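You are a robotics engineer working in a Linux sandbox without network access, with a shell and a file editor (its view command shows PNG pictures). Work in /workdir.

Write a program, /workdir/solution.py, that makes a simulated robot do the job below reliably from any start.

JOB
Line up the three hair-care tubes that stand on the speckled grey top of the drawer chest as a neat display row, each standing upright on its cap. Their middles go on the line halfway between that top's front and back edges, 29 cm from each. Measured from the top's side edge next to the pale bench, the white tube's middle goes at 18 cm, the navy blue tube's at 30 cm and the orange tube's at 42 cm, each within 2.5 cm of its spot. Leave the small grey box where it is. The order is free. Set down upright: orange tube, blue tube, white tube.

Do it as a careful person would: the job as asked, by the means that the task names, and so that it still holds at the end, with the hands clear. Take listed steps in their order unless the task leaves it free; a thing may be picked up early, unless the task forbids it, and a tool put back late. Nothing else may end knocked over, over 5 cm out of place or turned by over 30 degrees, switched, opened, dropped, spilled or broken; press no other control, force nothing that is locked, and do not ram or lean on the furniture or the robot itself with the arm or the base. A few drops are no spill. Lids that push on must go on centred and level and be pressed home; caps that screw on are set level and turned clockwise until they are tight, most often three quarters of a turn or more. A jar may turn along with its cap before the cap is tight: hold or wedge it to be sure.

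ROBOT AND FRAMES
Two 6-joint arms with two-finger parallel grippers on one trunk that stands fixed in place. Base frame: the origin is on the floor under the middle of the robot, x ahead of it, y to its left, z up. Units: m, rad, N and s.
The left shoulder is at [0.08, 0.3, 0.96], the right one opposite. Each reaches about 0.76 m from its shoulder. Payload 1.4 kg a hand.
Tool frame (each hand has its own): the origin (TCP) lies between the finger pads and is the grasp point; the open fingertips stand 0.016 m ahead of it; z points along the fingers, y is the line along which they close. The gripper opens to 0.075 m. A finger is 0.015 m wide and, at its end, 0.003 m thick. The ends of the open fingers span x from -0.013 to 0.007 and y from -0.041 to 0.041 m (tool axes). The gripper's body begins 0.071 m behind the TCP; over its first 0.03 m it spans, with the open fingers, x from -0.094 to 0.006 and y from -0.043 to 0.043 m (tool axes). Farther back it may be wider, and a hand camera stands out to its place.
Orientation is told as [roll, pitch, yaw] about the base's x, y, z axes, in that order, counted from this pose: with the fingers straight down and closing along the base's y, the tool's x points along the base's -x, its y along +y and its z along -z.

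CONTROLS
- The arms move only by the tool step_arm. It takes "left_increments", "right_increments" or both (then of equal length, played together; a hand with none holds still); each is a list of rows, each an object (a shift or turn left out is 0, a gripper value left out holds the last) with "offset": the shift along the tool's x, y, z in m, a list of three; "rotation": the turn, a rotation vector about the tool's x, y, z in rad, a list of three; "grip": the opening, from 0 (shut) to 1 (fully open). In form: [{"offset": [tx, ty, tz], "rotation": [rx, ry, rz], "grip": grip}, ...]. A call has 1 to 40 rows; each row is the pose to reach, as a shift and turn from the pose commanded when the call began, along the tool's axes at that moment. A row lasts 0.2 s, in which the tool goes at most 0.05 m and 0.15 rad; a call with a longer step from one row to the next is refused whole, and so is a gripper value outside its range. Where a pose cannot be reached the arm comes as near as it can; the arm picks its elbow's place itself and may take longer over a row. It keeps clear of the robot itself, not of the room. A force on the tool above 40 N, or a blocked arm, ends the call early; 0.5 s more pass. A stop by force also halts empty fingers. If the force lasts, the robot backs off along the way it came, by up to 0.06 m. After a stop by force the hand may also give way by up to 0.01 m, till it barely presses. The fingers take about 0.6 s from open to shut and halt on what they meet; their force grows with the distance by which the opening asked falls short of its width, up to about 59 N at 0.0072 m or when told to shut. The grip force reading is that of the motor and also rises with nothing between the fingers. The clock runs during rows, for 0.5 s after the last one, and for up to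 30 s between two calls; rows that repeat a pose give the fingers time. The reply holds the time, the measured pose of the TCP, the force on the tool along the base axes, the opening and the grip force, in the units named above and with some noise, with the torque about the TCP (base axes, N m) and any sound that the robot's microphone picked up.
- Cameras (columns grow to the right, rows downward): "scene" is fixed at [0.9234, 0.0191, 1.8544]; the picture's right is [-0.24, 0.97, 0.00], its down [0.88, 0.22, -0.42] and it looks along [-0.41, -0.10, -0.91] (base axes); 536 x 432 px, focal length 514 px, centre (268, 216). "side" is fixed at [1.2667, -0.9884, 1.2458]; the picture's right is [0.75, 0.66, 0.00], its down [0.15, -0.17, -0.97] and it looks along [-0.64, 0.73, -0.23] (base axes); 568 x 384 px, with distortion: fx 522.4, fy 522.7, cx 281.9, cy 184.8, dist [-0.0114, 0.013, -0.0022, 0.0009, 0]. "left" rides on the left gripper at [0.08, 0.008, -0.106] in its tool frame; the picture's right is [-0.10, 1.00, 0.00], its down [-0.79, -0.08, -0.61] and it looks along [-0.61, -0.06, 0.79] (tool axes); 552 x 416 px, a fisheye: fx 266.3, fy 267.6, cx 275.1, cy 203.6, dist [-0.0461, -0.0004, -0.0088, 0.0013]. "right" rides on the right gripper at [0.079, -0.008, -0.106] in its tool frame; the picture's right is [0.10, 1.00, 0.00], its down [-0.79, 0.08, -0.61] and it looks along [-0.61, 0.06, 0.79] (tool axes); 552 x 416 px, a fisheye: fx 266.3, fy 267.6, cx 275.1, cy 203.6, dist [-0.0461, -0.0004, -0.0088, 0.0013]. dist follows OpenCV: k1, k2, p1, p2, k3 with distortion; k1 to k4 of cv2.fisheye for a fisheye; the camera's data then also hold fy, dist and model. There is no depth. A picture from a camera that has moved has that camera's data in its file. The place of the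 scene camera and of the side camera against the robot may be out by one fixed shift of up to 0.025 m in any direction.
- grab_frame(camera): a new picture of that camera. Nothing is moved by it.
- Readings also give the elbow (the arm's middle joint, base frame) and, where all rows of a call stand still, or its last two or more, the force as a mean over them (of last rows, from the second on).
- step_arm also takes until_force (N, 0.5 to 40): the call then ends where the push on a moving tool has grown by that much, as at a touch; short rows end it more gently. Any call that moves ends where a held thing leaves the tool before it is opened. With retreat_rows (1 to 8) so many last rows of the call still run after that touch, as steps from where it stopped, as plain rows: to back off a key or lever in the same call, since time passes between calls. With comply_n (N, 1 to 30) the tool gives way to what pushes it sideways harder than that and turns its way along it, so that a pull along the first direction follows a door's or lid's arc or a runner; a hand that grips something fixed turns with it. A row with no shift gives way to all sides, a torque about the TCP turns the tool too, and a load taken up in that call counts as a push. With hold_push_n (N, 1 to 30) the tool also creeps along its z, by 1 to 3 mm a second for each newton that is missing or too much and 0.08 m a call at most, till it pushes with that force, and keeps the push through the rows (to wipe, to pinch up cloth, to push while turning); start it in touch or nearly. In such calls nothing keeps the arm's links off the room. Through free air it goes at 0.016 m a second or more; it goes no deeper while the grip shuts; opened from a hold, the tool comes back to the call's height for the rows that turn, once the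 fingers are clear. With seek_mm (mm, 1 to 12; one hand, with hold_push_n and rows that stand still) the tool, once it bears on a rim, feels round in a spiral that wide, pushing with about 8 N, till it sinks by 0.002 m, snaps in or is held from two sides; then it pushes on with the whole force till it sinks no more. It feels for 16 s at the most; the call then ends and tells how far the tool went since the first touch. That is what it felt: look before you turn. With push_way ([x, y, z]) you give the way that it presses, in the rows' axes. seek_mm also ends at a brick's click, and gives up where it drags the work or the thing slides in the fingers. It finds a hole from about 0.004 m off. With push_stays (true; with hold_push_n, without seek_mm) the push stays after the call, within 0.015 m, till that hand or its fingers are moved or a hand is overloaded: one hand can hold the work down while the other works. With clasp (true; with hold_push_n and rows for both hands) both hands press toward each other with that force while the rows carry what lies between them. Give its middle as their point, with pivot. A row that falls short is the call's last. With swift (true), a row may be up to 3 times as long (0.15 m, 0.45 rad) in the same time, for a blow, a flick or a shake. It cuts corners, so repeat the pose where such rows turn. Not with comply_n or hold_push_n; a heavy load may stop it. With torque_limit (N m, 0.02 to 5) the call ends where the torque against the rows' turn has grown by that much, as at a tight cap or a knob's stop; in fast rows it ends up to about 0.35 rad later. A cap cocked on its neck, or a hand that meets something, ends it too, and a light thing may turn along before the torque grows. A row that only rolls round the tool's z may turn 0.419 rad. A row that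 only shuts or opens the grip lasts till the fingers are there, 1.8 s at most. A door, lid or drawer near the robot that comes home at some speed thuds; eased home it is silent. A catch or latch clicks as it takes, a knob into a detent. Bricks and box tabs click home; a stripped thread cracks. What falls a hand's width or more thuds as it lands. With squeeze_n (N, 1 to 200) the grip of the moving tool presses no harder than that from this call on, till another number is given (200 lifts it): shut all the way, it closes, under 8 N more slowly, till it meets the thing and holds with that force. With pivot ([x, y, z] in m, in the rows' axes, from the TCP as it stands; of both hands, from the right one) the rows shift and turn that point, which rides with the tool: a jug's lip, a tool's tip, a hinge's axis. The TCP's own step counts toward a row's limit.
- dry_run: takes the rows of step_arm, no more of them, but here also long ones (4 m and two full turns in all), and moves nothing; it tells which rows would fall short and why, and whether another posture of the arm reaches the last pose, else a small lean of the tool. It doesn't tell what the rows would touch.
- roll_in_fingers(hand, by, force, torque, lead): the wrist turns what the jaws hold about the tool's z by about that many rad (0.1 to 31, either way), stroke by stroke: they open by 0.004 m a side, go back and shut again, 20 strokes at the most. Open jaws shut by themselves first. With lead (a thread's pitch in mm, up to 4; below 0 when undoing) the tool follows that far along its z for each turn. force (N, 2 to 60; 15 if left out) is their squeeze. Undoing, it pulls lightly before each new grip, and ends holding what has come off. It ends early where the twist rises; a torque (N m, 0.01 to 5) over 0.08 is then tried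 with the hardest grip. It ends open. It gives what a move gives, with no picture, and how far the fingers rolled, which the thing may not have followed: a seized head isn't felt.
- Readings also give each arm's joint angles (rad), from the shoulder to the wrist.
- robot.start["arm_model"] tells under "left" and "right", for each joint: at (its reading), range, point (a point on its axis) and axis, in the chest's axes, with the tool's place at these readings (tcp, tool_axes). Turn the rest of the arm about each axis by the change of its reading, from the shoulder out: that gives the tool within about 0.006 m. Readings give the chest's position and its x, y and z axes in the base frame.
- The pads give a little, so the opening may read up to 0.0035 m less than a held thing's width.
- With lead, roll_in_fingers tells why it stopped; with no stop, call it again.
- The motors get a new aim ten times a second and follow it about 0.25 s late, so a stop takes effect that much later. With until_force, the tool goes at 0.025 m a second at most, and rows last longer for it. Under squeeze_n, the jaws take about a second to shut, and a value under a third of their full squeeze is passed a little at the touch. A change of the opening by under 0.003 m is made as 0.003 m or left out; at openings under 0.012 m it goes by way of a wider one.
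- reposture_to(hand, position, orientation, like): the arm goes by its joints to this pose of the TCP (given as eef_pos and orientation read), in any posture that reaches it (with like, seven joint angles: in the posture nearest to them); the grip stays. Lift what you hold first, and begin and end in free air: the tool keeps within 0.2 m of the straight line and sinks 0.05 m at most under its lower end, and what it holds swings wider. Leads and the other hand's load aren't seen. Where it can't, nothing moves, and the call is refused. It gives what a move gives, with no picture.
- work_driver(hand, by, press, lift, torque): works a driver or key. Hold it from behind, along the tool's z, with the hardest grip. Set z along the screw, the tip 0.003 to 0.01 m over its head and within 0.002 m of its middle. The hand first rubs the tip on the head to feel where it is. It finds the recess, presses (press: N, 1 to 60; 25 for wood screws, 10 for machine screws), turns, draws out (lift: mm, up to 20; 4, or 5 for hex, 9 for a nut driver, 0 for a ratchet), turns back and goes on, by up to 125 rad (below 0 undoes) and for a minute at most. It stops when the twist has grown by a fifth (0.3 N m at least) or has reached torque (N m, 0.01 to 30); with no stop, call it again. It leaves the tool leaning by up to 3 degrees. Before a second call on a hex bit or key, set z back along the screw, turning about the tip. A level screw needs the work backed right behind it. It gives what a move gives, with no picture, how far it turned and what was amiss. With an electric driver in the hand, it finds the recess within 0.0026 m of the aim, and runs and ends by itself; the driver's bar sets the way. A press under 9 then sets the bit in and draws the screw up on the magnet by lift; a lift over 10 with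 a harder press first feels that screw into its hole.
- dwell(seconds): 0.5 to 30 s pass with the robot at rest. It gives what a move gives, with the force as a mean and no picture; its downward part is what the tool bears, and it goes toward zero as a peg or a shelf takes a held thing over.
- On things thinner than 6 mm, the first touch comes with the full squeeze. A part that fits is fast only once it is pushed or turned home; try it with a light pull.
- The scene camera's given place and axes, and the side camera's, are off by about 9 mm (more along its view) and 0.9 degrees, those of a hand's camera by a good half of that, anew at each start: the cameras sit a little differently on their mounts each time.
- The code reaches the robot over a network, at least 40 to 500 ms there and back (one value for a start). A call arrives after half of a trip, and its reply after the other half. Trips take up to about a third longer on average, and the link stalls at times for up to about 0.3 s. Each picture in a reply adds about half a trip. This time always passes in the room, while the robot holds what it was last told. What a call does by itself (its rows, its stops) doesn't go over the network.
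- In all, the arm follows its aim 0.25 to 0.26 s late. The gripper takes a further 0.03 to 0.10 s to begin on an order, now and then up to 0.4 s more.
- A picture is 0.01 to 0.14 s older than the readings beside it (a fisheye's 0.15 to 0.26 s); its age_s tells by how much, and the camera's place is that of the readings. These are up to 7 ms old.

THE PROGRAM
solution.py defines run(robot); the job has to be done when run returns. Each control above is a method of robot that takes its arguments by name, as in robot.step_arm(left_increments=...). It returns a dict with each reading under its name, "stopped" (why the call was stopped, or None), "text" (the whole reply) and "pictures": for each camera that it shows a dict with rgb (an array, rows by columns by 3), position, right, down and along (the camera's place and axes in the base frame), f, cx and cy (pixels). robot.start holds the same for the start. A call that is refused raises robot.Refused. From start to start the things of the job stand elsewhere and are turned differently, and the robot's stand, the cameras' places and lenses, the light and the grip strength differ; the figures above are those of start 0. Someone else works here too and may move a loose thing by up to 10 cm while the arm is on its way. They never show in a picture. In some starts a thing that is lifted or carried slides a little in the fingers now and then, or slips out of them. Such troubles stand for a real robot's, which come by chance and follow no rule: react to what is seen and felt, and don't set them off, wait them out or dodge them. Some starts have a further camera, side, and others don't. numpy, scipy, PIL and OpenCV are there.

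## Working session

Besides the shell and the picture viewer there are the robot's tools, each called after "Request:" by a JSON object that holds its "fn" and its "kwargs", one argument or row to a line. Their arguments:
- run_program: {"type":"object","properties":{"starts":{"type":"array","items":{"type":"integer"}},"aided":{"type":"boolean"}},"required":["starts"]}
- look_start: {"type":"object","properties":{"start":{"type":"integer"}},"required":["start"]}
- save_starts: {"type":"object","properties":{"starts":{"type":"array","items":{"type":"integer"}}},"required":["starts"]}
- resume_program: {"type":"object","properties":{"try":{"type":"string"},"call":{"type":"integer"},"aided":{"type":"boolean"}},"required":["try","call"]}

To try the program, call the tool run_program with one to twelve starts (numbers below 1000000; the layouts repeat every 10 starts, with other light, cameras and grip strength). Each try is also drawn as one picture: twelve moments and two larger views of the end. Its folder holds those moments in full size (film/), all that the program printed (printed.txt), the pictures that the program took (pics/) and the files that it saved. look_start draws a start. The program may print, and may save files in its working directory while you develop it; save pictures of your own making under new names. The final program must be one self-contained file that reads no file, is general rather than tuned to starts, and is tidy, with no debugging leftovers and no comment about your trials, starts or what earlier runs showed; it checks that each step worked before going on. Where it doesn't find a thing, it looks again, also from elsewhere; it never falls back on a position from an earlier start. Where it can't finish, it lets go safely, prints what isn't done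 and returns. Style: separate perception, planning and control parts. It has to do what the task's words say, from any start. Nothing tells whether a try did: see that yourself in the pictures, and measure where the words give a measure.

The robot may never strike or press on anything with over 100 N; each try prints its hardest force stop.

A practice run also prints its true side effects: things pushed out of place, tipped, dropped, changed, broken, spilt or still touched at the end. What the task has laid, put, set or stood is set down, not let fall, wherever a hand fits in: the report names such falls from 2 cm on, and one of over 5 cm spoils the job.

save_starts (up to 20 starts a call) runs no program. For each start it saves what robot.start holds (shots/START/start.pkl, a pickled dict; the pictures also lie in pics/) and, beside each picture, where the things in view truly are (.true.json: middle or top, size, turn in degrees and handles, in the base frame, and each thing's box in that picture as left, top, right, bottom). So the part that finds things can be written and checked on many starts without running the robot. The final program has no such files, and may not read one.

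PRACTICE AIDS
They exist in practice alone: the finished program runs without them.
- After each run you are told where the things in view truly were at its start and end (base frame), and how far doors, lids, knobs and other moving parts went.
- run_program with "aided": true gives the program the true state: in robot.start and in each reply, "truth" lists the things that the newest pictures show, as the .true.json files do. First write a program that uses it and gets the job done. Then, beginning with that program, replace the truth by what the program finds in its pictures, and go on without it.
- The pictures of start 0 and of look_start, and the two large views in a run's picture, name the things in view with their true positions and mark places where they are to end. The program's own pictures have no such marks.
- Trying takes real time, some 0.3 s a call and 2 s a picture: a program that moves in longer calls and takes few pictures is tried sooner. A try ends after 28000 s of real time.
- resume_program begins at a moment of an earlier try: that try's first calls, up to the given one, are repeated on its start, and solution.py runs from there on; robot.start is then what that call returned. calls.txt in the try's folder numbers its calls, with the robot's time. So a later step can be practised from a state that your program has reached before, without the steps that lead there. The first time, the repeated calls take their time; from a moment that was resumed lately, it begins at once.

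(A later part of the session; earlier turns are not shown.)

```bash
cd /workdir; ls; ls src dev runs; wc -l src/*; cat build.sh; cat src/a_head.py
```

```text
build.sh
dev
montage.py
pics
runs
shots
solution.py
src
start0
dev:
__pycache__
aid.py
cam.py
close.sh
core.py
data.py
dbgplan.py
events.py
faults.py
final_v1.py
fing.py
grips.py
kin.py
moved.py
plan.txt
plotplan.py
r_close.py
replay_scene.py
src_before_rescue
src_v1
stub.py
stub_faults.py
stub_topple.py
summ.py
t_absent.py
t_chain.py
t_close.py
t_first.py
t_post.py
t_raise.py
t_rescue.py
t_scene.py
t_scene2.py
t_side.py
t_starts.py
t_top.py
t_track.py
tops.pkl
tops2.pkl
truthlay.py
unwrap.py
v1.py
v2.py
v3.py
v4.py
v5.py

runs:
002_start9
003_start0
004_start1
005_start7
006_start0
007_start1
007_start2
007_start3
007_start4
007_start5
007_start6
007_start7
007_start8
007_start9
008_start10
008_start11
008_start12
008_start13
008_start14
008_start15
008_start16
008_start17
008_start18
008_start19
009_start20
009_start23
009_start26
010_start20
010_start21
010_start22
010_start24
010_start25
010_start27
010_start28
010_start29
011_start20
012_start21
012_start22
012_start24
012_start25
012_start27
012_start28
012_start29
013_start30
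013_start31
013_start32
013_start33
013_start34
013_start35
013_start36
013_start37
013_start38
013_start39
017_start30
018_start31
018_start32
018_start33
018_start34
018_start35
018_start36
018_start37
018_start38
018_start39
019_start33
020_start33
021_start33
022_start40
022_start41
022_start42
022_start43
022_start44
022_start45
022_start46
022_start47
022_start48
022_start49
023_start33
024_start20
024_start25
025_start21
025_start22
025_start23
025_start24
025_start25
025_start26
025_start27
025_start28
025_start29

src:
a_head.py
b1_camera.py
b2_top.py
b3_tube.py
b4_close.py
b5_eyes.py
c_plan.py
d_control.py
  193 src/a_head.py
   72 src/b1_camera.py
   95 src/b2_top.py
  175 src/b3_tube.py
   73 src/b4_close.py
   65 src/b5_eyes.py
  412 src/c_plan.py
  348 src/d_control.py
 1433 total
#!/bin/sh
cd /workdir && cat src/a_head.py src/b*.py src/c_plan.py src/d*.py > dev/core.py
"""Line up the three hair-care tubes on the drawer chest's top.

Perception fits models of the top and of the tubes to the pictures, planning picks the order, the hand and
a clear way for each move, and control carries the moves out and checks them.
"""
import itertools
from collections import Counter
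from contextlib import suppress
from dataclasses import dataclass, replace

import cv2
import numpy as np
from scipy.spatial.transform import Rotation

# ----------------------------------------------------------------------------------------------------------
# The job and its things (m, rad, N)
# ----------------------------------------------------------------------------------------------------------

TOP_HEIGHT, TOP_DEPTH, TOP_WIDTH = 0.87, 0.58, 0.60
SPOT_FROM_BENCH_EDGE = {"orange tube": 0.42, "navy tube": 0.30, "white tube": 0.18}
TOLERANCE = 0.025
SIDES = ("left", "right")
CAP_RADIUS, BAND_HEIGHT = 0.022, 0.040
GRIP_HEIGHT = 0.09          # above the cap's end, just over a tube's centre of mass
BOX_SIZE = np.array([0.066, 0.040, 0.128])

# Red, green and blue, each relative to the grey of the top.
COLOURS = {"orange": (1.42, 0.72, 0.36), "navy": (0.40, 0.45, 0.66), "white": (1.32, 1.37, 1.34),
           "bottle green": (0.30, 0.46, 0.36), "salmon": (1.12, 0.74, 0.68), "brown": (0.48, 0.35, 0.28),
           "green": (0.54, 0.88, 0.54), "cream": (1.36, 1.28, 1.11), "ivory": (1.20, 1.18, 1.17),
           "mint": (1.12, 1.26, 1.10), "blue grey": (0.92, 0.98, 1.04)}


@dataclass(frozen=True)
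class Make:
    """A tube's size, and the colours of its parts."""
    length: float
    crimp: float
    cap: str
    band: str
    body: str
    label: str

    def section(self, height):
        """Half the width along the crimp and half the thickness, at heights above the cap's end."""
        part = np.clip((height - 0.022) / (self.length - 0.030), 0, 1)
        return CAP_RADIUS + part * (self.crimp / 2 - CAP_RADIUS), 0.001 + (CAP_RADIUS - 0.001) * (1 - part**2.3)

    def surface(self, height, angle):
        wide, thick = self.section(height)
        return np.stack(np.broadcast_arrays(wide * np.cos(angle), thick * np.sin(angle), height), -1)


MAKES = {"orange tube": Make(0.19, 0.067, "bottle green", "bottle green", "orange", "cream"),
         "navy tube": Make(0.20, 0.070, "salmon", "salmon", "navy", "ivory"),
         "white tube": Make(0.17, 0.066, "brown", "green", "white", "mint")}

# ----------------------------------------------------------------------------------------------------------
# Geometry
# ----------------------------------------------------------------------------------------------------------

UP = np.array([0.0, 0.0, 1.0])
FINGERS_DOWN = np.diag([-1.0, 1.0, -1.0])


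def turn(vector):
    """Rotation matrices for rotation vectors of any leading shape."""
    vector = np.asarray(vector, float)
    return Rotation.from_rotvec(vector.reshape(-1, 3)).as_matrix().reshape(vector.shape + (3,))


def turn_vector(matrix):
    return Rotation.from_matrix(matrix).as_rotvec()


def about_z(angle):
    return turn(np.asarray(angle, float)[..., None] * UP)


def direction(heading):
    heading = np.asarray(heading, float)
    return np.stack([np.cos(heading), np.sin(heading), np.zeros_like(heading)], -1)


def unit(vector):
    return vector / np.maximum(np.linalg.norm(vector, axis=-1, keepdims=True), 1e-12)


def bearing(vector):
    return np.arctan2(vector[..., 1], vector[..., 0])


def wrapped(angle):
    return (angle + np.pi) % (2 * np.pi) - np.pi


def swing(start, end):
    """The shortest turn from one unit vector to another, as a rotation vector."""
    axis = np.cross(start, end)
    return unit(axis) * np.arctan2(np.linalg.norm(axis), start @ end)


def flat_distance(a, b):
    return float(np.hypot(a[0] - b[0], a[1] - b[1]))


@dataclass(frozen=True)
class Pose:
    """A place, and axes as the columns of a matrix."""
    place: np.ndarray
    axes: np.ndarray

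    def __matmul__(self, other):
        return Pose(self.place + self.axes @ other.place, self.axes @ other.axes)

    def inverse(self):
        return Pose(-self.axes.T @ self.place, self.axes.T)

    def shifted(self, shift):
        return Pose(self.place + shift, self.axes)

    def apply(self, points):
        return np.asarray(points) @ self.axes.T + self.place

    def toward(self, other, part):
        return Pose(self.place + part * (other.place - self.place),
                    turn(part * turn_vector(other.axes @ self.axes.T)) @ self.axes)

    @property
    def tilt(self):
        return float(np.arccos(np.clip(self.axes[2, 2], -1, 1)))


def tool_pose(reply, side):
    axes = Rotation.from_euler("xyz", reply[f"{side}_orientation"]).as_matrix() @ FINGERS_DOWN
    return Pose(np.array(reply[f"{side}_eef_pos"]), axes)


# A thing's pose has its origin under its foot and z along its length; a tube's x runs along its crimp.
# A tube rests on its cap, or on either face with its crimp a little lower than its cap.
STANDING = Pose(np.zeros(3), np.eye(3))
LYING = [Pose(np.array([-GRIP_HEIGHT, 0, 0.029]), turn([0, np.pi / 2 + 0.12, 0]) @ about_z(face * np.pi / 2))
         for face in (1, -1)]


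def is_standing(thing):
    return thing.tilt < 0.35


def posture_of(thing):
    return STANDING if is_standing(thing) else LYING[int(thing.axes[2, 1] < 0)]


def spot_of(thing):
    """The x, y and yaw at which a thing rests in its posture."""
    return np.r_[thing.apply(GRIP_HEIGHT * UP)[:2], bearing(thing.axes[:, 0 if is_standing(thing) else 2])]


def levelled(tube):
    """A tube turned, about the place where it is gripped, to the way in which it rests on a level top."""
    axes = about_z(spot_of(tube)[2]) @ posture_of(tube).axes
    return Pose(tube.apply(GRIP_HEIGHT * UP) - GRIP_HEIGHT * axes[:, 2], axes)


@dataclass(frozen=True)
class Layout:
    """The top (y toward the pale bench), the things on it by name, and those of them that the last look showed."""
    top: Pose
    things: dict
    seen: frozenset = frozenset()

    def spot(self, name):
        return self.top.apply([0.0, TOP_WIDTH / 2 - SPOT_FROM_BENCH_EDGE[name], 0.0])

    def miss(self, name):
        return flat_distance(self.things[name].place, self.spot(name))

    def standing_tubes(self):
        return [name for name in MAKES if name in self.things and is_standing(self.things[name])]

    def inset(self, points):
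        """How far points lie inside the top's edges."""
        local = np.abs(self.top.inverse().apply(points))
        return np.minimum(TOP_DEPTH / 2 - local[..., 0], TOP_WIDTH / 2 - local[..., 1])

    def with_thing(self, name, pose):
        return replace(self, things={**self.things, name: pose})

    def without(self, name):
        return replace(self, things={other: pose for other, pose in self.things.items() if other != name})

    def shifted(self, shift):
        return Layout(self.top.shifted(shift), {name: pose.shifted(shift) for name, pose in self.things.items()}, self.seen)
```

```bash
cd /workdir; cat src/d*.py
```

```text
# ----------------------------------------------------------------------------------------------------------
# Control
# ----------------------------------------------------------------------------------------------------------

SQUEEZE = 25.0
OPEN_WIDTH, HELD_WIDTH = 0.075, (0.025, 0.069)
LAST_LOOK = 0.045           # short of the grip: the fingertips cannot touch the tube yet
GOOD_MISS = 0.015
MAX_SCENE_SHIFT = 0.075
HEIGHT_ERROR = (-0.035, 0.065)      # between a tube's sighted and true height: the arm sags more than it reads
MAX_ROUNDS, MAX_MOVES_PER_TUBE = 30, 9

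# Leads are a shift and a turn in the arm's upright plane: outward, to the left, up.
FREE_LEAD = np.array([0.0, 0.0, 0.008, 0.0, 0.0, 0.0])
LOAD_LEAD = np.array([0.006, 0.0, 0.024, 0.0, -0.06, 0.0])
MAX_LEAD = np.array([0.04, 0.03, 0.06, 0.15, 0.18, 0.15])
IN_PLANE = np.array([1.0, 0.0, 1.0, 0.0, 1.0, 0.0])

# How far a tube may be from its guessed pose: a shift and a turn, each ahead, to the left and along the tube.
DOUBT_FROM_SCENE = (0.02, 0.02, 0.015, 0.05, 0.03, 0.1)
DOUBT_NEARER = (0.007, 0.007, 0.007, 0.05, 0.03, 0.08)
DOUBT_GRIPPED = (0.005, 0.004, 0.005, 0.05, 0.03, 0.35)
DOUBT_CARRIED = (0.001, 0.001, 0.01, 0.02, 0.08, 0.1)
MAX_RIGHTING = 0.14         # of a tube that has tipped in the fingers: more would bring the camera down on the top


class Setback(Exception):
    """A step did not work out; the hand is cleared, and the job goes on from a fresh look."""


class Hand:
    """One arm's motion. Its aim leads the wanted pose by as much as the soft joints give way."""

    def __init__(self, robot, side, arm):
        self.robot, self.side, self.arm = robot, side, arm
        self.read(robot.start)
        self.aim = self.want = self.pose
        self.lead = FREE_LEAD
        self.way_out = self.pose.shifted(0.06 * UP)
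        self.unloaded_lead = None

    def read(self, reply):
        self.pose, self.width = tool_pose(reply, self.side), reply[f"{self.side}_width"]

    @property
    def holds(self):
        return HELD_WIDTH[0] < self.width < HELD_WIDTH[1]

    @property
    def is_open(self):
        return self.width > OPEN_WIDTH - 0.002

    def plane(self, place):
        return about_z(bearing(place - self.arm.base))

    def error(self):
        """What is missing to the wanted pose, as a lead."""
        plane = self.plane(self.want.place)
        return np.r_[(self.want.place - self.pose.place) @ plane, turn_vector(self.want.axes @ self.pose.axes.T) @ plane]

    def trim(self, gain):
        self.lead = np.clip(self.lead + gain * self.error(), -MAX_LEAD, MAX_LEAD)

    def play(self, aims, grips=(), **options):
        """Sends aims as the rows of one call."""
        steps = [self.aim.inverse() @ aim for aim in aims]
        rows = [{"offset": step.place.tolist(), "rotation": turn_vector(step.axes).tolist()} for step in steps]
        for row, grip in zip(rows, grips):
            row["grip"] = float(grip)
        try:
            reply = self.robot.step_arm(**{f"{self.side}_increments": rows}, **options)
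        except self.robot.Refused as refusal:
            raise Setback(f"a move of the {self.side} hand was refused: {refusal}") from refusal
        self.read(reply)
        self.aim = aims[-1]
        if reply["stopped"]:
            self.give_up(f"was stopped: {reply['stopped']}")

    def give_up(self, reason):
        """The commanded pose is no longer known, so the aim starts anew from where the hand is."""
        self.aim = self.want = self.pose
        self.lead = FREE_LEAD
        raise Setback(f"the {self.side} hand {reason}")

    def glide(self, want, step):
        """Moves to a pose on a straight line, by at most a step in each row."""
        plane = self.plane(want.place)
        first, last = self.aim, Pose(want.place + plane @ self.lead[:3], turn(plane @ self.lead[3:]) @ want.axes)
        angle = np.linalg.norm(turn_vector(last.axes @ first.axes.T))
        count = int(max(np.linalg.norm(last.place - first.place) / step, angle / min(4 * step, 0.14))) + 1
        aims = [first.toward(last, (k + 1) / count) for k in range(count)]
        for k in range(0, count, 40):
            self.play(aims[k:k + 40])
        self.want = want
        error = self.error()
        if np.linalg.norm(error[:3]) > 0.05 or np.linalg.norm(error[3:]) > 0.25:
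            self.give_up("did not get where it was sent")

    def settle(self, within):
        """Trims the lead until the hand is where it is wanted."""
        for _ in range(3):
            error = self.error()
            if np.linalg.norm(error[:3]) < within and np.linalg.norm(error[3:]) < 8 * within:
                return
            self.trim(0.8)
            self.glide(self.want, step=0.01)

    def travel(self, goal):
        """Moves to a stance through free air. Ending far off there means that the aim was not the commanded pose."""
        self.lead, want = FREE_LEAD, pose_of(goal)
        self.glide(want, step=0.035)
        if np.linalg.norm(self.error()[:3]) > 0.016:
            self.aim = self.pose
            self.glide(want, step=0.02)

    def shut(self):
        self.play([self.aim], [0.0], squeeze_n=SQUEEZE)

    def open(self):
        self.play([self.aim] * 4, np.linspace(np.clip(self.width / OPEN_WIDTH, 0, 1), 1, 4))

    def take_up_load(self):
        self.unloaded_lead, self.lead = self.lead, LOAD_LEAD

    def let_go(self):
        """Lowers what the hand has lifted onto the top, lets the top take its weight, and opens."""
        unloaded_lead, self.unloaded_lead = self.unloaded_lead, None
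        if unloaded_lead is not None and self.holds:
            self.settle(0.004)
            self.glide(self.want.shifted(-(LIFT + 0.003) * UP), step=0.007)
            self.lead = unloaded_lead * IN_PLANE + self.lead * (1 - IN_PLANE)
            self.glide(self.want, step=0.007)
        if not self.is_open:
            self.open()

    def clear(self):
        """Lets go, backs off and rises above all things."""
        self.let_go()
        if self.way_out:
            self.glide(self.way_out, step=0.016)
            self.way_out = None
        if self.want.place[2] < TRAVEL_HEIGHT - 0.02:
            middle, high = self.arm.ascent(stance_of(self.want))
            self.glide(pose_of(middle), step=0.025)
            self.travel(high)

    @property
    def rests(self):
        return np.allclose(stance_of(self.want), self.arm.rest)

    def rest(self):
        if not self.rests:
            self.travel(self.arm.rest)


def grip_pose(move, tube, back):
    """The tool's pose this far short of a move's grip, made true to the place and axis of the tube as sighted."""
    lean = turn(swing(move.start.axes[:, 2], tube.axes[:, 2]))
    grip = backed_off(pose_of(move.path[0]), back)
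    return Pose(tube.place + lean @ (grip.place - move.start.place), lean @ grip.axes)


class Job:
    def __init__(self, robot):
        arms = {side: Arm(robot.start, side) for side in SIDES}
        self.hands = {side: Hand(robot, side, arm) for side, arm in arms.items()}
        self.planner, self.eyes = Planner(arms), Eyes(robot)
        self.layout = None
        self.moves_made = Counter()

    def rest_hands(self):
        for hand in self.hands.values():
            hand.rest()

    def look(self):
        """Renews the layout. A tube not seen standing is looked for with the hands at rest, then with their cameras."""
        if self.layout is None:
            self.rest_hands()
            self.layout = self.eyes.find_top()
        if self.layout is None:
            raise Setback("the top's edges do not show")
        self.layout = self.eyes.survey(self.layout)
        if self.layout.seen.intersection(self.layout.standing_tubes()) != MAKES.keys():
            self.rest_hands()
            self.layout = self.eyes.survey(self.layout)
        for hand in self.hands.values():
            if not self.layout.seen >= MAKES.keys():
                hand.travel(hand.arm.overlook(self.layout.top.place))
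                self.layout = self.eyes.fill_in(self.layout, hand.side)
                hand.rest()

    def check_unmoved(self, hidden=None):
        fresh = self.eyes.survey(self.layout, hidden, quick=True)
        for name in fresh.seen:
            known = self.layout.things.get(name)
            if known is None or flat_distance(fresh.things[name].place, known.place) > 0.02:
                self.layout = fresh
                raise Setback(f"the {name} is not where it was")

    def sight(self, hand, name, guess, doubt):
        """Where a tube is in the terms of a hand's own readings, from that hand's camera."""
        picture, hand.pose = self.eyes.close_up(hand.side, name, self.layout.top, hand.is_open)
        match = (picture.fit_either_face if doubt is DOUBT_FROM_SCENE else picture.fit)(guess, doubt)
        if match.likeness < 0.72:
            raise Setback(f"the {name} is not in front of the {hand.side} hand")
        return match.pose

    def approach(self, hand, move):
        """Brings the open hand down to the stand-off of a move's grip, and gives the tube as sighted from there."""
        behind = grip_pose(move, move.start, stand_off(move.path[0]))
        middle, high = hand.arm.ascent(stance_of(behind))
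        hand.travel(high)
        self.check_unmoved()
        hand.glide(pose_of(middle), step=0.025)
        hand.glide(behind, step=0.025)
        self.check_unmoved(hidden=None if is_standing(move.start) else move.name)
        tube = self.sight(hand, move.name, move.start, DOUBT_FROM_SCENE)
        if not HEIGHT_ERROR[0] < levelled(tube).place[2] - move.start.place[2] < HEIGHT_ERROR[1]:
            raise Setback(f"what the {hand.side} hand sees as the {move.name} does not rest on the top")
        return tube

    def register(self, move, tube):
        """Shifts the layout to where the hand's camera shows a standing tube, and plans its move anew for that."""
        shift = (levelled(tube).place - move.start.place) * [1, 1, 0]
        if np.linalg.norm((self.eyes.scene_shift + shift)[:2]) > MAX_SCENE_SHIFT:
            raise Setback(f"the cameras disagree about the {move.name}")
        self.layout = self.eyes.register(self.layout, shift)
        handling = self.planner.handling(self.layout, move)
        fresh = handling.carry(move.tube_at(move.path[-1]).place + shift, heading=move.path[0, 3])
        if fresh is None:
            raise Setback(f"the {move.name} has no clear way from here")
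        return fresh

    def take(self, hand, move, tube):
        """Closes in on a tube, looking and lining up anew at each stage, and grips it."""
        for back in LAST_LOOK, 0.0:
            hand.way_out = grip_pose(move, tube, stand_off(move.path[0]))
            hand.glide(grip_pose(move, tube, back), step=0.014)
            hand.trim(0.4 * IN_PLANE)
            tube = self.sight(hand, move.name, levelled(tube), DOUBT_NEARER)
            hand.glide(grip_pose(move, tube, back), step=0.01)
            hand.settle(0.004)
        hand.shut()
        if not hand.holds:
            raise Setback(f"the fingers missed the {move.name}")
        return tube

    def seat(self, hand, name, first):
        """How a tube sits in the fingers now, given how it sat at first. Its twist does not matter."""
        seen = self.sight(hand, name, hand.pose @ first, DOUBT_CARRIED)
        seen = hand.pose.inverse() @ seen
        tipped = np.clip(swing(first.axes[:, 2], seen.axes[:, 2]), -MAX_RIGHTING, MAX_RIGHTING)
        return Pose(seen.place, turn(tipped) @ first.axes)

    def bring(self, hand, move, point, start, seat):
        """Takes the gripped tube to a point of the move's path, counted from a start in the hand's own terms."""
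        planned = move.tube_at(point)
        self.layout = self.layout.with_thing(move.name, planned)
        tube = Pose(start.place + planned.place - move.start.place, planned.axes @ move.start.axes.T @ start.axes)
        hand.glide(tube @ seat.inverse(), step=0.011)
        if not hand.holds:
            raise Setback(f"the {move.name} slipped out")

    def carry(self, hand, move, tube):
        """Lifts the gripped tube and carries it low along the move's path, allowing for slides in the fingers."""
        tube = self.sight(hand, move.name, levelled(tube), DOUBT_GRIPPED)
        seat = first = hand.pose.inverse() @ tube
        lifted, width = tube.shifted(LIFT * UP), hand.width
        hand.take_up_load()
        self.bring(hand, move, move.path[0], lifted, seat)
        if hand.error()[2] > LIFT / 3:
            hand.settle(0.005)
        for point in move.waypoints():
            self.check_unmoved(hidden=move.name)
            if abs(hand.width - width) > 0.001:
                seat, width = self.seat(hand, move.name, first), hand.width
            self.bring(hand, move, point, lifted, seat)
            hand.trim(0.6 * IN_PLANE)
        self.bring(hand, move, move.path[-1], lifted, self.seat(hand, move.name, first))

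    def drag(self, hand, move, tube):
        """Slides the gripped, lying tube along the move's path without lifting it."""
        seat = hand.want.inverse() @ tube
        for point in move.waypoints():
            self.check_unmoved(hidden=move.name)
            self.bring(hand, move, point, tube, seat)

    def make(self, move):
        """Makes a move. Wherever it ends, the tube is set down there and the hand is cleared."""
        hand = self.hands[move.side]
        tube = self.approach(hand, move)
        if is_standing(move.start):
            move = self.register(move, tube)
        tube = self.take(hand, move, tube)
        try:
            (self.drag if move.is_drag else self.carry)(hand, move, tube)
        finally:
            room = self.planner.handling(self.layout, move).room_behind(stance_of(hand.want))
            hand.way_out = backed_off(hand.want, room)
        hand.clear()

    def is_due(self, name):
        placed = name in self.layout.standing_tubes() and self.layout.miss(name) < GOOD_MISS
        return name in self.layout.seen and not placed and self.moves_made[name] < MAX_MOVES_PER_TUBE

    def step(self):
        """Makes the next move, if any is left to make."""
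        for hand in self.hands.values():
            hand.clear()
        self.look()
        move = self.planner.next_move(self.layout, list(filter(self.is_due, MAKES)))
        if move is None:
            was_resting = all(hand.rests for hand in self.hands.values())
            self.rest_hands()
            return not was_resting
        for side, hand in self.hands.items():
            if side != move.side:
                hand.rest()
        self.moves_made[move.name] += 1
        self.make(move)
        return True

    def report(self):
        for name in MAKES:
            if self.layout is None or name not in self.layout.seen:
                print(f"Not done: the {name} was not found.")
            elif name not in self.layout.standing_tubes():
                print(f"Not done: the {name} is not standing.")
            else:
                miss = self.layout.miss(name)
                print(f"{'Done' if miss < TOLERANCE else 'Not done'}: the {name} stands {1000 * miss:.0f} mm from its spot.")

    def do(self):
        for _ in range(MAX_ROUNDS):
            try:
                if not self.step():
                    break
            except Setback as setback:
                print(f"Setback: {setback}.")
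        for hand in self.hands.values():
            with suppress(Setback):
                hand.clear()
        self.report()


def run(robot):
    Job(robot).do()
```

```bash
cd /workdir; cat src/c_plan.py
```

```text
# ----------------------------------------------------------------------------------------------------------
# Planning
# ----------------------------------------------------------------------------------------------------------

SLANT = np.radians(70)      # of the fingers from straight down: keeps the hand's body behind a tube's crimp
LOW_GRIP = 0.024            # the tool's height over the top at a lying tube
FINGERS_CLEAR = 0.055       # backed off this far, the fingertips just pass a standing tube's crimp
LIFT = 0.015                # a tube is carried this low, so that it cannot fall far
TRAVEL_HEIGHT = TOP_HEIGHT + 0.305      # the hand camera then clears the tallest tube
TRAVEL_RADIUS, TRAVEL_ASKEW = 0.55, np.radians(40)
HEADINGS = np.radians(np.arange(-80, 81, 8.0))
MOVE_COST = 3.0

# The open hand as balls in the tool frame: x, y, z, radius.
HAND_BALLS = np.array(
    [(x, side * y, z, radius) for side in (-1, 1) for x, y, z, radius in (
        (-0.003, 0.038, 0.008, 0.009), (-0.008, 0.036, -0.020, 0.015), (-0.010, 0.044, -0.055, 0.019),
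        (-0.055, 0.044, -0.058, 0.019), (-0.018, 0.024, -0.088, 0.026), (-0.070, 0.024, -0.088, 0.026))]
    + [(-0.044, 0, -0.125, 0.034), (-0.044, 0, -0.170, 0.038), (-0.100, 0, -0.166, 0.035),
       (0.035, 0, -0.112, 0.014), (0.082, 0, -0.112, 0.022)])
FOREARM_RADIUS = 0.036


def stance(place, heading, slant=SLANT):
    """The tool's x, y, z, heading and slant, for any leading shape. In a stance the fingers close level."""
    return np.stack(np.broadcast_arrays(*np.moveaxis(place, -1, 0), heading, slant), -1)


def pose_of(stances):
    return Pose(stances[..., :3], about_z(stances[..., 3]) @ turn(stances[..., 4:] * [0, -1, 0]) @ FINGERS_DOWN)


def stance_of(tool):
    ahead = unit(np.cross(tool.axes[:, 1], UP))
    return stance(tool.place, bearing(ahead), np.arctan2(tool.axes[:, 2] @ ahead, -tool.axes[2, 2]))


def is_low(grips):
    return grips[..., 2] < TOP_HEIGHT + (LOW_GRIP + GRIP_HEIGHT) / 2


def stand_off(grips):
    """How far back along its fingers the hand stands before and after a grip."""
    return np.where(is_low(grips), 0.075, 0.115)


def backed_off(tool, back):
    return tool.shifted(-np.asarray(back)[..., None] * tool.axes[..., 2])


class Arm:
    """An arm's links: a turning base, three joints that pitch in one plane, and a wrist that yaws and rolls."""

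    def __init__(self, start, side):
        model = start["arm_model"][side]
        chest = Pose(np.array(start["chest position"]), np.array(start["chest axes"]).T)
        joints = [index for index, axis in enumerate(model["axis"]) if any(axis)]
        point = chest.apply(np.array(model["point"])[joints])
        axis = np.array(model["axis"])[joints] @ chest.axes.T
        tool = chest @ Pose(np.array(model["tcp"]), np.array(model["tool_axes"]).T)
        centre = point[4] + axis[4] * ((point[5] - point[4]) @ axis[4])
        self.base = point[0] * [1, 1, 0]
        outward = unit((point[3] - self.base) * [1, 1, 0])
        chain = np.array([[(p - self.base) @ outward, p[2]] for p in (*point[1:4], centre)])
        links = np.diff(chain, axis=0)
        self.shoulder, self.lengths = chain[0], np.linalg.norm(links, axis=1)
        self.wrist = tool.inverse().apply(centre)
        ranges = np.array(model["range"])[joints]
        bends = wrapped(np.diff(np.r_[0.0, np.arctan2(links[:, 0], links[:, 1])]))
        pitch_ranges = ranges[1:4] + (bends - np.array(model["at"])[joints][1:4])[:, None]
        self.ranges = np.vstack([pitch_ranges, ranges[4:] - ranges[4:].mean(1, keepdims=True)])
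        self.rest = stance(self.base + [0.27, 0.0, TRAVEL_HEIGHT], 0.0)

    def solve(self, stances, load=()):
        """The balls that fill forearm, hand and load, and the slack left in reach and joints (m)."""
        tool = pose_of(stances)
        centre = tool.place + tool.axes @ self.wrist
        reach = (centre - self.base) * [1, 1, 0]
        outward = unit(reach)
        across = np.cross(UP, outward)
        fingers = tool.axes[..., 2]
        last = np.arctan2((fingers * outward).sum(-1), fingers[..., 2]) % (2 * np.pi)
        upper, fore, short = self.lengths
        far = np.linalg.norm(reach, axis=-1) - short * np.sin(last) - self.shoulder[0]
        high = centre[..., 2] - short * np.cos(last) - self.shoulder[1]
        span = np.hypot(far, high)
        first = np.arctan2(far, high) - np.arccos(np.clip((upper**2 + span**2 - fore**2) / (2 * upper * span), -1, 1))
        second = np.arctan2(far - upper * np.sin(first), high - upper * np.cos(first))
        unrolled = np.cross(across, np.sin(last)[..., None] * outward + np.cos(last)[..., None] * UP)
        angles = np.stack([first, second - first, last - second, np.arcsin(np.clip((fingers * across).sum(-1), -1, 1)),
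                           np.arccos(np.clip((tool.axes[..., 0] * unrolled).sum(-1), -1, 1))], -1)
        play = np.minimum(angles - self.ranges[:, 0], self.ranges[:, 1] - angles).min(-1)
        back = fore * np.array([0.0, 0.25, 0.5])
        out = (self.shoulder[0] + far)[..., None] - back * np.sin(second)[..., None]
        height = (self.shoulder[1] + high)[..., None] - back * np.cos(second)[..., None]
        forearm = self.base + out[..., None] * outward[..., None, :] + height[..., None] * UP
        borne = np.vstack([HAND_BALLS, *load])
        centres = np.concatenate([forearm, tool.place[..., None, :] + borne[:, :3] @ np.swapaxes(tool.axes, -1, -2)], -2)
        return Balls(centres, np.r_[[FOREARM_RADIUS] * 3, borne[:, 3]]), np.minimum(upper + fore - span, 0.35 * play)

    def polar(self, places):
        """The distance and the bearing of places from the arm's base."""
        reach = places[..., :2] - self.base[:2]
        return np.linalg.norm(reach, axis=-1), bearing(reach)

    def ascent(self, low):
        """Two stances that lead up to the travel height. Few stances are in reach there, so the hand turns early."""
        radius, radial = self.polar(low)
        askew = wrapped(low[..., 3] - radial)
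        place = self.base + np.minimum(radius, TRAVEL_RADIUS)[..., None] * direction(radial) + TRAVEL_HEIGHT * UP
        high = stance(place, low[..., 3] - askew + np.clip(askew, -TRAVEL_ASKEW, TRAVEL_ASKEW))
        return low + (high - low) * [0.2, 0.2, 0.2, 0.6, 0.6], high

    def overlook(self, place):
        """A stance near rest, still above all things, from which the hand's camera sees the top round a place."""
        return stance(self.rest[:3] - 0.045 * UP, bearing(place - self.rest[:3]), np.radians(45))

    def low_grips(self, spots, along, sense, slant):
        """Stances across tubes that lie at spots (x, y, yaw), this far toward the crimp and heading either way."""
        place = spots * [1, 1, 0] + along * direction(spots[..., 2]) + (TOP_HEIGHT + LOW_GRIP) * UP
        radial = self.polar(place)[1]
        return stance(place, radial + wrapped(spots[..., 2] + sense - radial), slant)

    def raising(self, spots, outward, turning):
        """Paths that swing lying tubes up onto their caps, while the hand moves outward and turns to face away."""
        first = self.low_grips(spots, 0.0, 0.0, SLANT - LYING[0].tilt)
        radial = self.polar(first)[1]
        place = first[..., :3] + outward * direction(radial) + (GRIP_HEIGHT - LOW_GRIP) * UP
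        last = stance(place, first[..., 3] + turning * (radial - first[..., 3]))
        return np.array([first, first + (last - first) * [0.5, 0.5, 0.85, 0.5, 0.5], last])


@dataclass(frozen=True)
class Balls:
    """Sets of balls that all have the same radii."""
    centres: np.ndarray
    radii: np.ndarray

    def clearance(self, posts):
        """The least gap to upright posts (x, y, radius, top), for each set."""
        gap = np.full(self.centres.shape[:-1], np.inf)
        for x, y, radius, top in posts:
            beside = np.hypot(self.centres[..., 0] - x, self.centres[..., 1] - y) - radius
            above = self.centres[..., 2] - top
            gap = np.minimum(gap, np.where(above > 0, np.hypot(np.maximum(beside, 0), above), beside))
        return (gap - self.radii).min(-1)


def posts_of(name, pose):
    """A thing as upright posts that enclose it."""
    if name not in MAKES:
        tops, radii = pose.apply([(x * BOX_SIZE[0], 0, BOX_SIZE[2]) for x in (-0.25, 0.25)]), [0.65 * BOX_SIZE[1]] * 2
    elif is_standing(pose):
        wing, length = MAKES[name].crimp / 2 - 0.012, MAKES[name].length
        tops, radii = pose.apply([(x, 0, length) for x in (-wing, 0, wing)]), [0.012, CAP_RADIUS, 0.012]
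    else:
        balls = balls_of(name, pose)
        tops, radii = balls[:, :3] + CAP_RADIUS * UP, balls[:, 3]
    return np.c_[tops[:, :2], radii, tops[:, 2]]


def balls_of(name, pose):
    """A tube as balls (x, y, z, radius) along its axis."""
    heights = np.linspace(0.018, MAKES[name].length - 0.024, 5)
    return np.c_[pose.apply(heights[:, None] * UP), MAKES[name].section(heights)[0]]


def strain(gap, slack):
    """The cost of passing things closely or of working at the end of the arm's range."""
    cost = 4 * np.maximum(0, 0.04 / np.maximum(gap, 0.003) - 1)**1.5 + 8 * np.maximum(0, 1 - slack / 0.035)**2
    return np.where((gap < 0.003) | (slack < 0.004), np.inf, cost)


@dataclass(frozen=True)
class Move:
    """One hand grips a tube at the first of three stances and takes it along them, low over the top."""
    name: str
    side: str
    start: Pose
    path: np.ndarray
    cost: float

    @property
    def is_drag(self):
        return is_low(self.path).all()

    def waypoints(self):
        """The path beyond its start, in short stages."""
        for start, end in zip(self.path, self.path[1:]):
            count = int(np.linalg.norm((end - start) * [1, 1, 1, 0.12, 0.12]) / 0.07) + 1
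            yield from np.linspace(start, end, count + 1)[1:]

    def tube_at(self, point):
        return pose_of(point) @ pose_of(self.path[0]).inverse() @ self.start

    def outcome(self, layout):
        return layout.with_thing(self.name, self.tube_at(self.path[-1]))


def total_cost(moves):
    return sum(move.cost for move in moves)


def cheapest(moves):
    return min((move for move in moves if move and move.cost < np.inf), key=lambda move: move.cost, default=None)


def outcome(layout, moves):
    for move in moves:
        layout = move.outcome(layout)
    return layout


def open_places(layout, spacing=0.05):
    """A grid of places well inside the top, from the robot's edge to just beyond the row."""
    grid = np.mgrid[-TOP_DEPTH / 2 + 0.065:0.05:spacing, -TOP_WIDTH / 2 + 0.06:TOP_WIDTH / 2 - 0.055:spacing]
    places = np.c_[grid.reshape(2, -1).T, np.zeros(grid[0].size)]
    facing = 1 if layout.top.axes[0, 0] > 0 else -1
    return layout.top.apply(places * [facing, 1, 1])


def edge_cost(layout, places):
    return 40 * np.maximum(0.0, 0.1 - layout.inset(places))


class Handling:
    """Rates and picks the ways in which one arm can handle one tube among the other things."""

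    def __init__(self, arms, side, layout, name):
        self.arm, self.side, self.layout, self.name = arms[side], side, layout, name
        self.tube = layout.things[name]
        robot = [(*self.arm.base[:2], 0.06, TOP_HEIGHT + 0.1)]
        robot += [(*arm.rest[:2] - [0.06, 0], 0.08, TOP_HEIGHT + 0.6) for arm in arms.values() if arm is not self.arm]
        self.posts = np.vstack([robot, *(posts_of(*item) for item in layout.without(name).things.items())])

    def lane(self, grips, back=None):
        """Balls and slack of the open hand between grips, their stand-offs and the travel height."""
        tool = backed_off(pose_of(grips), stand_off(grips) if back is None else back)
        off = stance(tool.place, grips[..., 3], grips[..., 4])
        way = [grips, off, *self.arm.ascent(off)]
        return self.arm.solve(np.concatenate(np.linspace(way[:-1], way[1:], 4, axis=1)))

    def leg(self, starts, ends, held):
        """Balls and slack of the arm and its tube on straight legs between stances."""
        return self.arm.solve(np.linspace(starts, ends, 10), balls_of(self.name, held))

    def strain(self, balls, slack):
        return strain(balls.clearance(self.posts).min(0), slack.min(0))

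    def leg_costs(self, starts, ends, held):
        way = ends - starts
        length = 3 * np.linalg.norm(way[..., :2], axis=-1) + 0.3 * np.abs(way[..., 3])
        return self.strain(*self.leg(starts, ends, held)) / 2 + length

    def path_costs(self, paths, held):
        return MOVE_COST + (self.strain(*self.lane(paths[::2])) + self.leg_costs(paths[:-1], paths[1:], held)).sum(0)

    def best_grips(self, foot):
        """Up to three grips on a tube that stands at a place, and their costs."""
        grips = stance(foot + GRIP_HEIGHT * UP, HEADINGS)
        costs = self.strain(*self.lane(grips)) + (HEADINGS - self.arm.polar(foot)[1])**2
        order = [k for k in np.argsort(costs)[:3] if np.isfinite(costs[k])]
        return grips[order], costs[order]

    def room_behind(self, grip):
        """How far a hand that lets go best backs off before it rises."""
        backs = np.linspace(stand_off(grip), FINGERS_CLEAR, 7)
        gaps = self.lane(np.tile(grip, (len(backs), 1)), backs)[0].clearance(self.posts)
        return backs[np.minimum(gaps.min(0), backs - FINGERS_CLEAR).round(3).argmax()]

    def carry(self, end, heading=None):
        """The cheapest move of the standing tube to a place, straight or round one corner; None if it has none."""
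        start, best = self.tube.place, None
        takes = self.best_grips(start) if heading is None else (stance(start + GRIP_HEIGHT * UP, [heading]), np.zeros(1))
        leaves = self.best_grips(end)
        if not len(takes[0]) or not len(leaves[0]):
            return None
        held = pose_of(takes[0][0]).inverse() @ self.tube
        for places in (start + end)[None] / 2, open_places(self.layout):
            headings = self.arm.polar(places)[1] + np.radians([-32, -16, 0, 16, 32])[:, None]
            corners = stance(places + GRIP_HEIGHT * UP, headings).reshape(-1, 5)
            firsts, lasts = (costs[:, None] + self.leg_costs(grips[:, None], corners, held) for grips, costs in (takes, leaves))
            costs = MOVE_COST + firsts.min(0) + lasts.min(0)
            k = costs.argmin()
            path = np.array([takes[0][firsts[:, k].argmin()], corners[k], leaves[0][lasts[:, k].argmin()]])
            best = cheapest([best, Move(self.name, self.side, self.tube, path, float(costs[k]))])
            if best and best.cost < MOVE_COST + takes[1][0] + leaves[1][0] + 3 * flat_distance(start, end) + 0.4:
                break
        return best

    def raisings(self, spots):
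        """For spots (x, y, yaw) where the tube may lie, the best paths that stand it up, and their costs."""
        paths = np.stack([self.arm.raising(spots, outward, turning) for outward in (0, 0.06) for turning in (0.4, 0.7)], 1)
        held = pose_of(stance(LOW_GRIP * UP, 0.0, SLANT - LYING[0].tilt)).inverse() @ LYING[0]
        costs = self.path_costs(paths, held) + edge_cost(self.layout, paths[-1, ..., :3])
        return paths[:, costs.argmin(0), np.arange(len(spots))], costs.min(0)

    def drags(self, start, spots, spot_costs):
        """For each grip on the tube that lies at start, the best drag to one of the spots."""
        for grip in itertools.product((-0.06, -0.02, 0.03), (0.0, np.pi), np.radians([0, 15, 30, 45])):
            first, lasts = self.arm.low_grips(start, *grip), self.arm.low_grips(spots, *grip)
            if self.strain(*self.lane(first)) < np.inf:
                paths = np.linspace(first, lasts, 3)
                costs = self.path_costs(paths, pose_of(first).inverse() @ self.tube) + spot_costs
                yield Move(self.name, self.side, self.tube, paths[:, costs.argmin()], float(costs.min()))


class Planner:
    """Puts moves together into plans."""

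    def __init__(self, arms):
        self.arms = arms

    def handling(self, layout, move):
        return Handling(self.arms, move.side, layout, move.name)

    def handlings(self, layout, name):
        return [Handling(self.arms, side, layout, name) for side in self.arms]

    def move_to(self, layout, name, end):
        return cheapest(handling.carry(end) for handling in self.handlings(layout, name))

    def in_order(self, layout, names, known=None):
        """Straight to their spots: as many of the named tubes as can go there, in the cheapest order."""
        plans, known = [[]], {} if known is None else known
        for name in names:
            key = (name, frozenset(names))
            if key not in known:
                known[key] = self.move_to(layout, name, layout.spot(name))
            if known[key]:
                rest = [other for other in names if other != name]
                plans.append([known[key]] + self.in_order(known[key].outcome(layout), rest, known))
        return min(plans, key=lambda moves: (-len(moves), total_cost(moves)))

    def raising(self, layout, name):
        """The move that stands a lying tube up where it is, or None."""
        tube, moves = layout.things[name], []
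        for handling in self.handlings(layout, name):
            paths, costs = handling.raisings(spot_of(tube)[None])
            moves.append(Move(name, handling.side, tube, paths[:, 0], float(costs[0])))
        return cheapest(moves)

    def rescue(self, layout, names):
        """The moves that stand the named lying tube up, after a drag to a better spot if that pays."""
        name, = names
        handlings, places = self.handlings(layout, name), open_places(layout, 0.035)
        spots, costs = [], []
        for handling in handlings:
            radius, radial = handling.arm.polar(places)
            spots.append(np.vstack([np.c_[places[:, :2], radial + askew][radius < 0.5]
                                    for askew in np.radians([-102, -90, -78, 78, 90, 102])]))
            costs.append(handling.raisings(spots[-1])[1])
        spots, costs = np.vstack(spots), np.concatenate(costs)
        spots, costs = spots[costs < np.inf], costs[costs < np.inf]
        drags = (drag for handling in handlings for drag in handling.drags(spot_of(layout.things[name]), spots, costs))
        first = cheapest([self.raising(layout, name), *(drags if len(spots) else [])])
        if first is None or not first.is_drag:
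            return [first] if first else []
        second = self.raising(first.outcome(layout), name)
        return [replace(first, cost=first.cost - second.cost), second] if second else []

    def swept(self, layout, moves):
        """The balls that the arm and its tube pass through in these moves."""
        for move in moves:
            handling = self.handling(layout, move)
            yield handling.lane(move.path[::2])[0]
            yield handling.leg(move.path[:-1], move.path[1:], pose_of(move.path[0]).inverse() @ move.start)[0]

    def with_parking(self, layout, parked, between):
        """Plans that park one tube out of the way of some moves, make those, and bring it to its spot last."""
        swept, after = list(self.swept(layout, between)), outcome(layout, between)
        tube, spot = layout.things[parked], layout.spot(parked)
        options = []
        for place in open_places(layout):
            post = (*place[:2], 0.033, TOP_HEIGHT + MAKES[parked].length)
            gap = min((balls.clearance([post]).min() for balls in swept), default=np.inf)
            lanes = [min((cost for handling in self.handlings(state, parked) for cost in handling.best_grips(place)[1]),
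                         default=np.inf) for state in (layout, after)]
            extra = float(strain(gap, np.inf) + edge_cost(layout, place))
            detour = flat_distance(tube.place, place) + flat_distance(place, spot)
            if np.isfinite(extra + sum(lanes)) and flat_distance(tube.place, place) > 0.04:
                options.append((extra + sum(lanes) + 3 * detour, extra, place))
        for _, extra, place in sorted(options, key=lambda option: option[0])[:8]:
            aside = self.move_to(layout, parked, place)
            back = aside and self.move_to(aside.outcome(after), parked, spot)
            if back:
                yield [replace(aside, cost=aside.cost + extra), *between, back]

    def best_plan(self, layout, names, planning):
        """The best plan for the named tubes, with one standing tube parked out of the way if that helps."""
        def rank(moves):
            return len(set(names) - {move.name for move in moves}), total_cost(moves)

        plans = [planning(layout, names)]
        if rank(plans[0]) > (0, (len(plans[0]) + 1) * (MOVE_COST + 1)):
            for parked in layout.standing_tubes():
                between = planning(layout.without(parked), [name for name in names if name != parked])
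                if between or parked in names:
                    plans.extend(self.with_parking(layout, parked, between))
        return min(plans, key=rank)

    def next_move(self, layout, names):
        """The next move for the named tubes, or None. A fallen tube is stood up as soon as it can be."""
        standing = [name for name in names if name in layout.standing_tubes()]
        tasks = [([name], self.rescue) for name in names if name not in standing] + [(standing, self.in_order)]
        for task in tasks:
            moves = self.best_plan(layout, *task)
            if moves:
                return moves[0]
        return None
```

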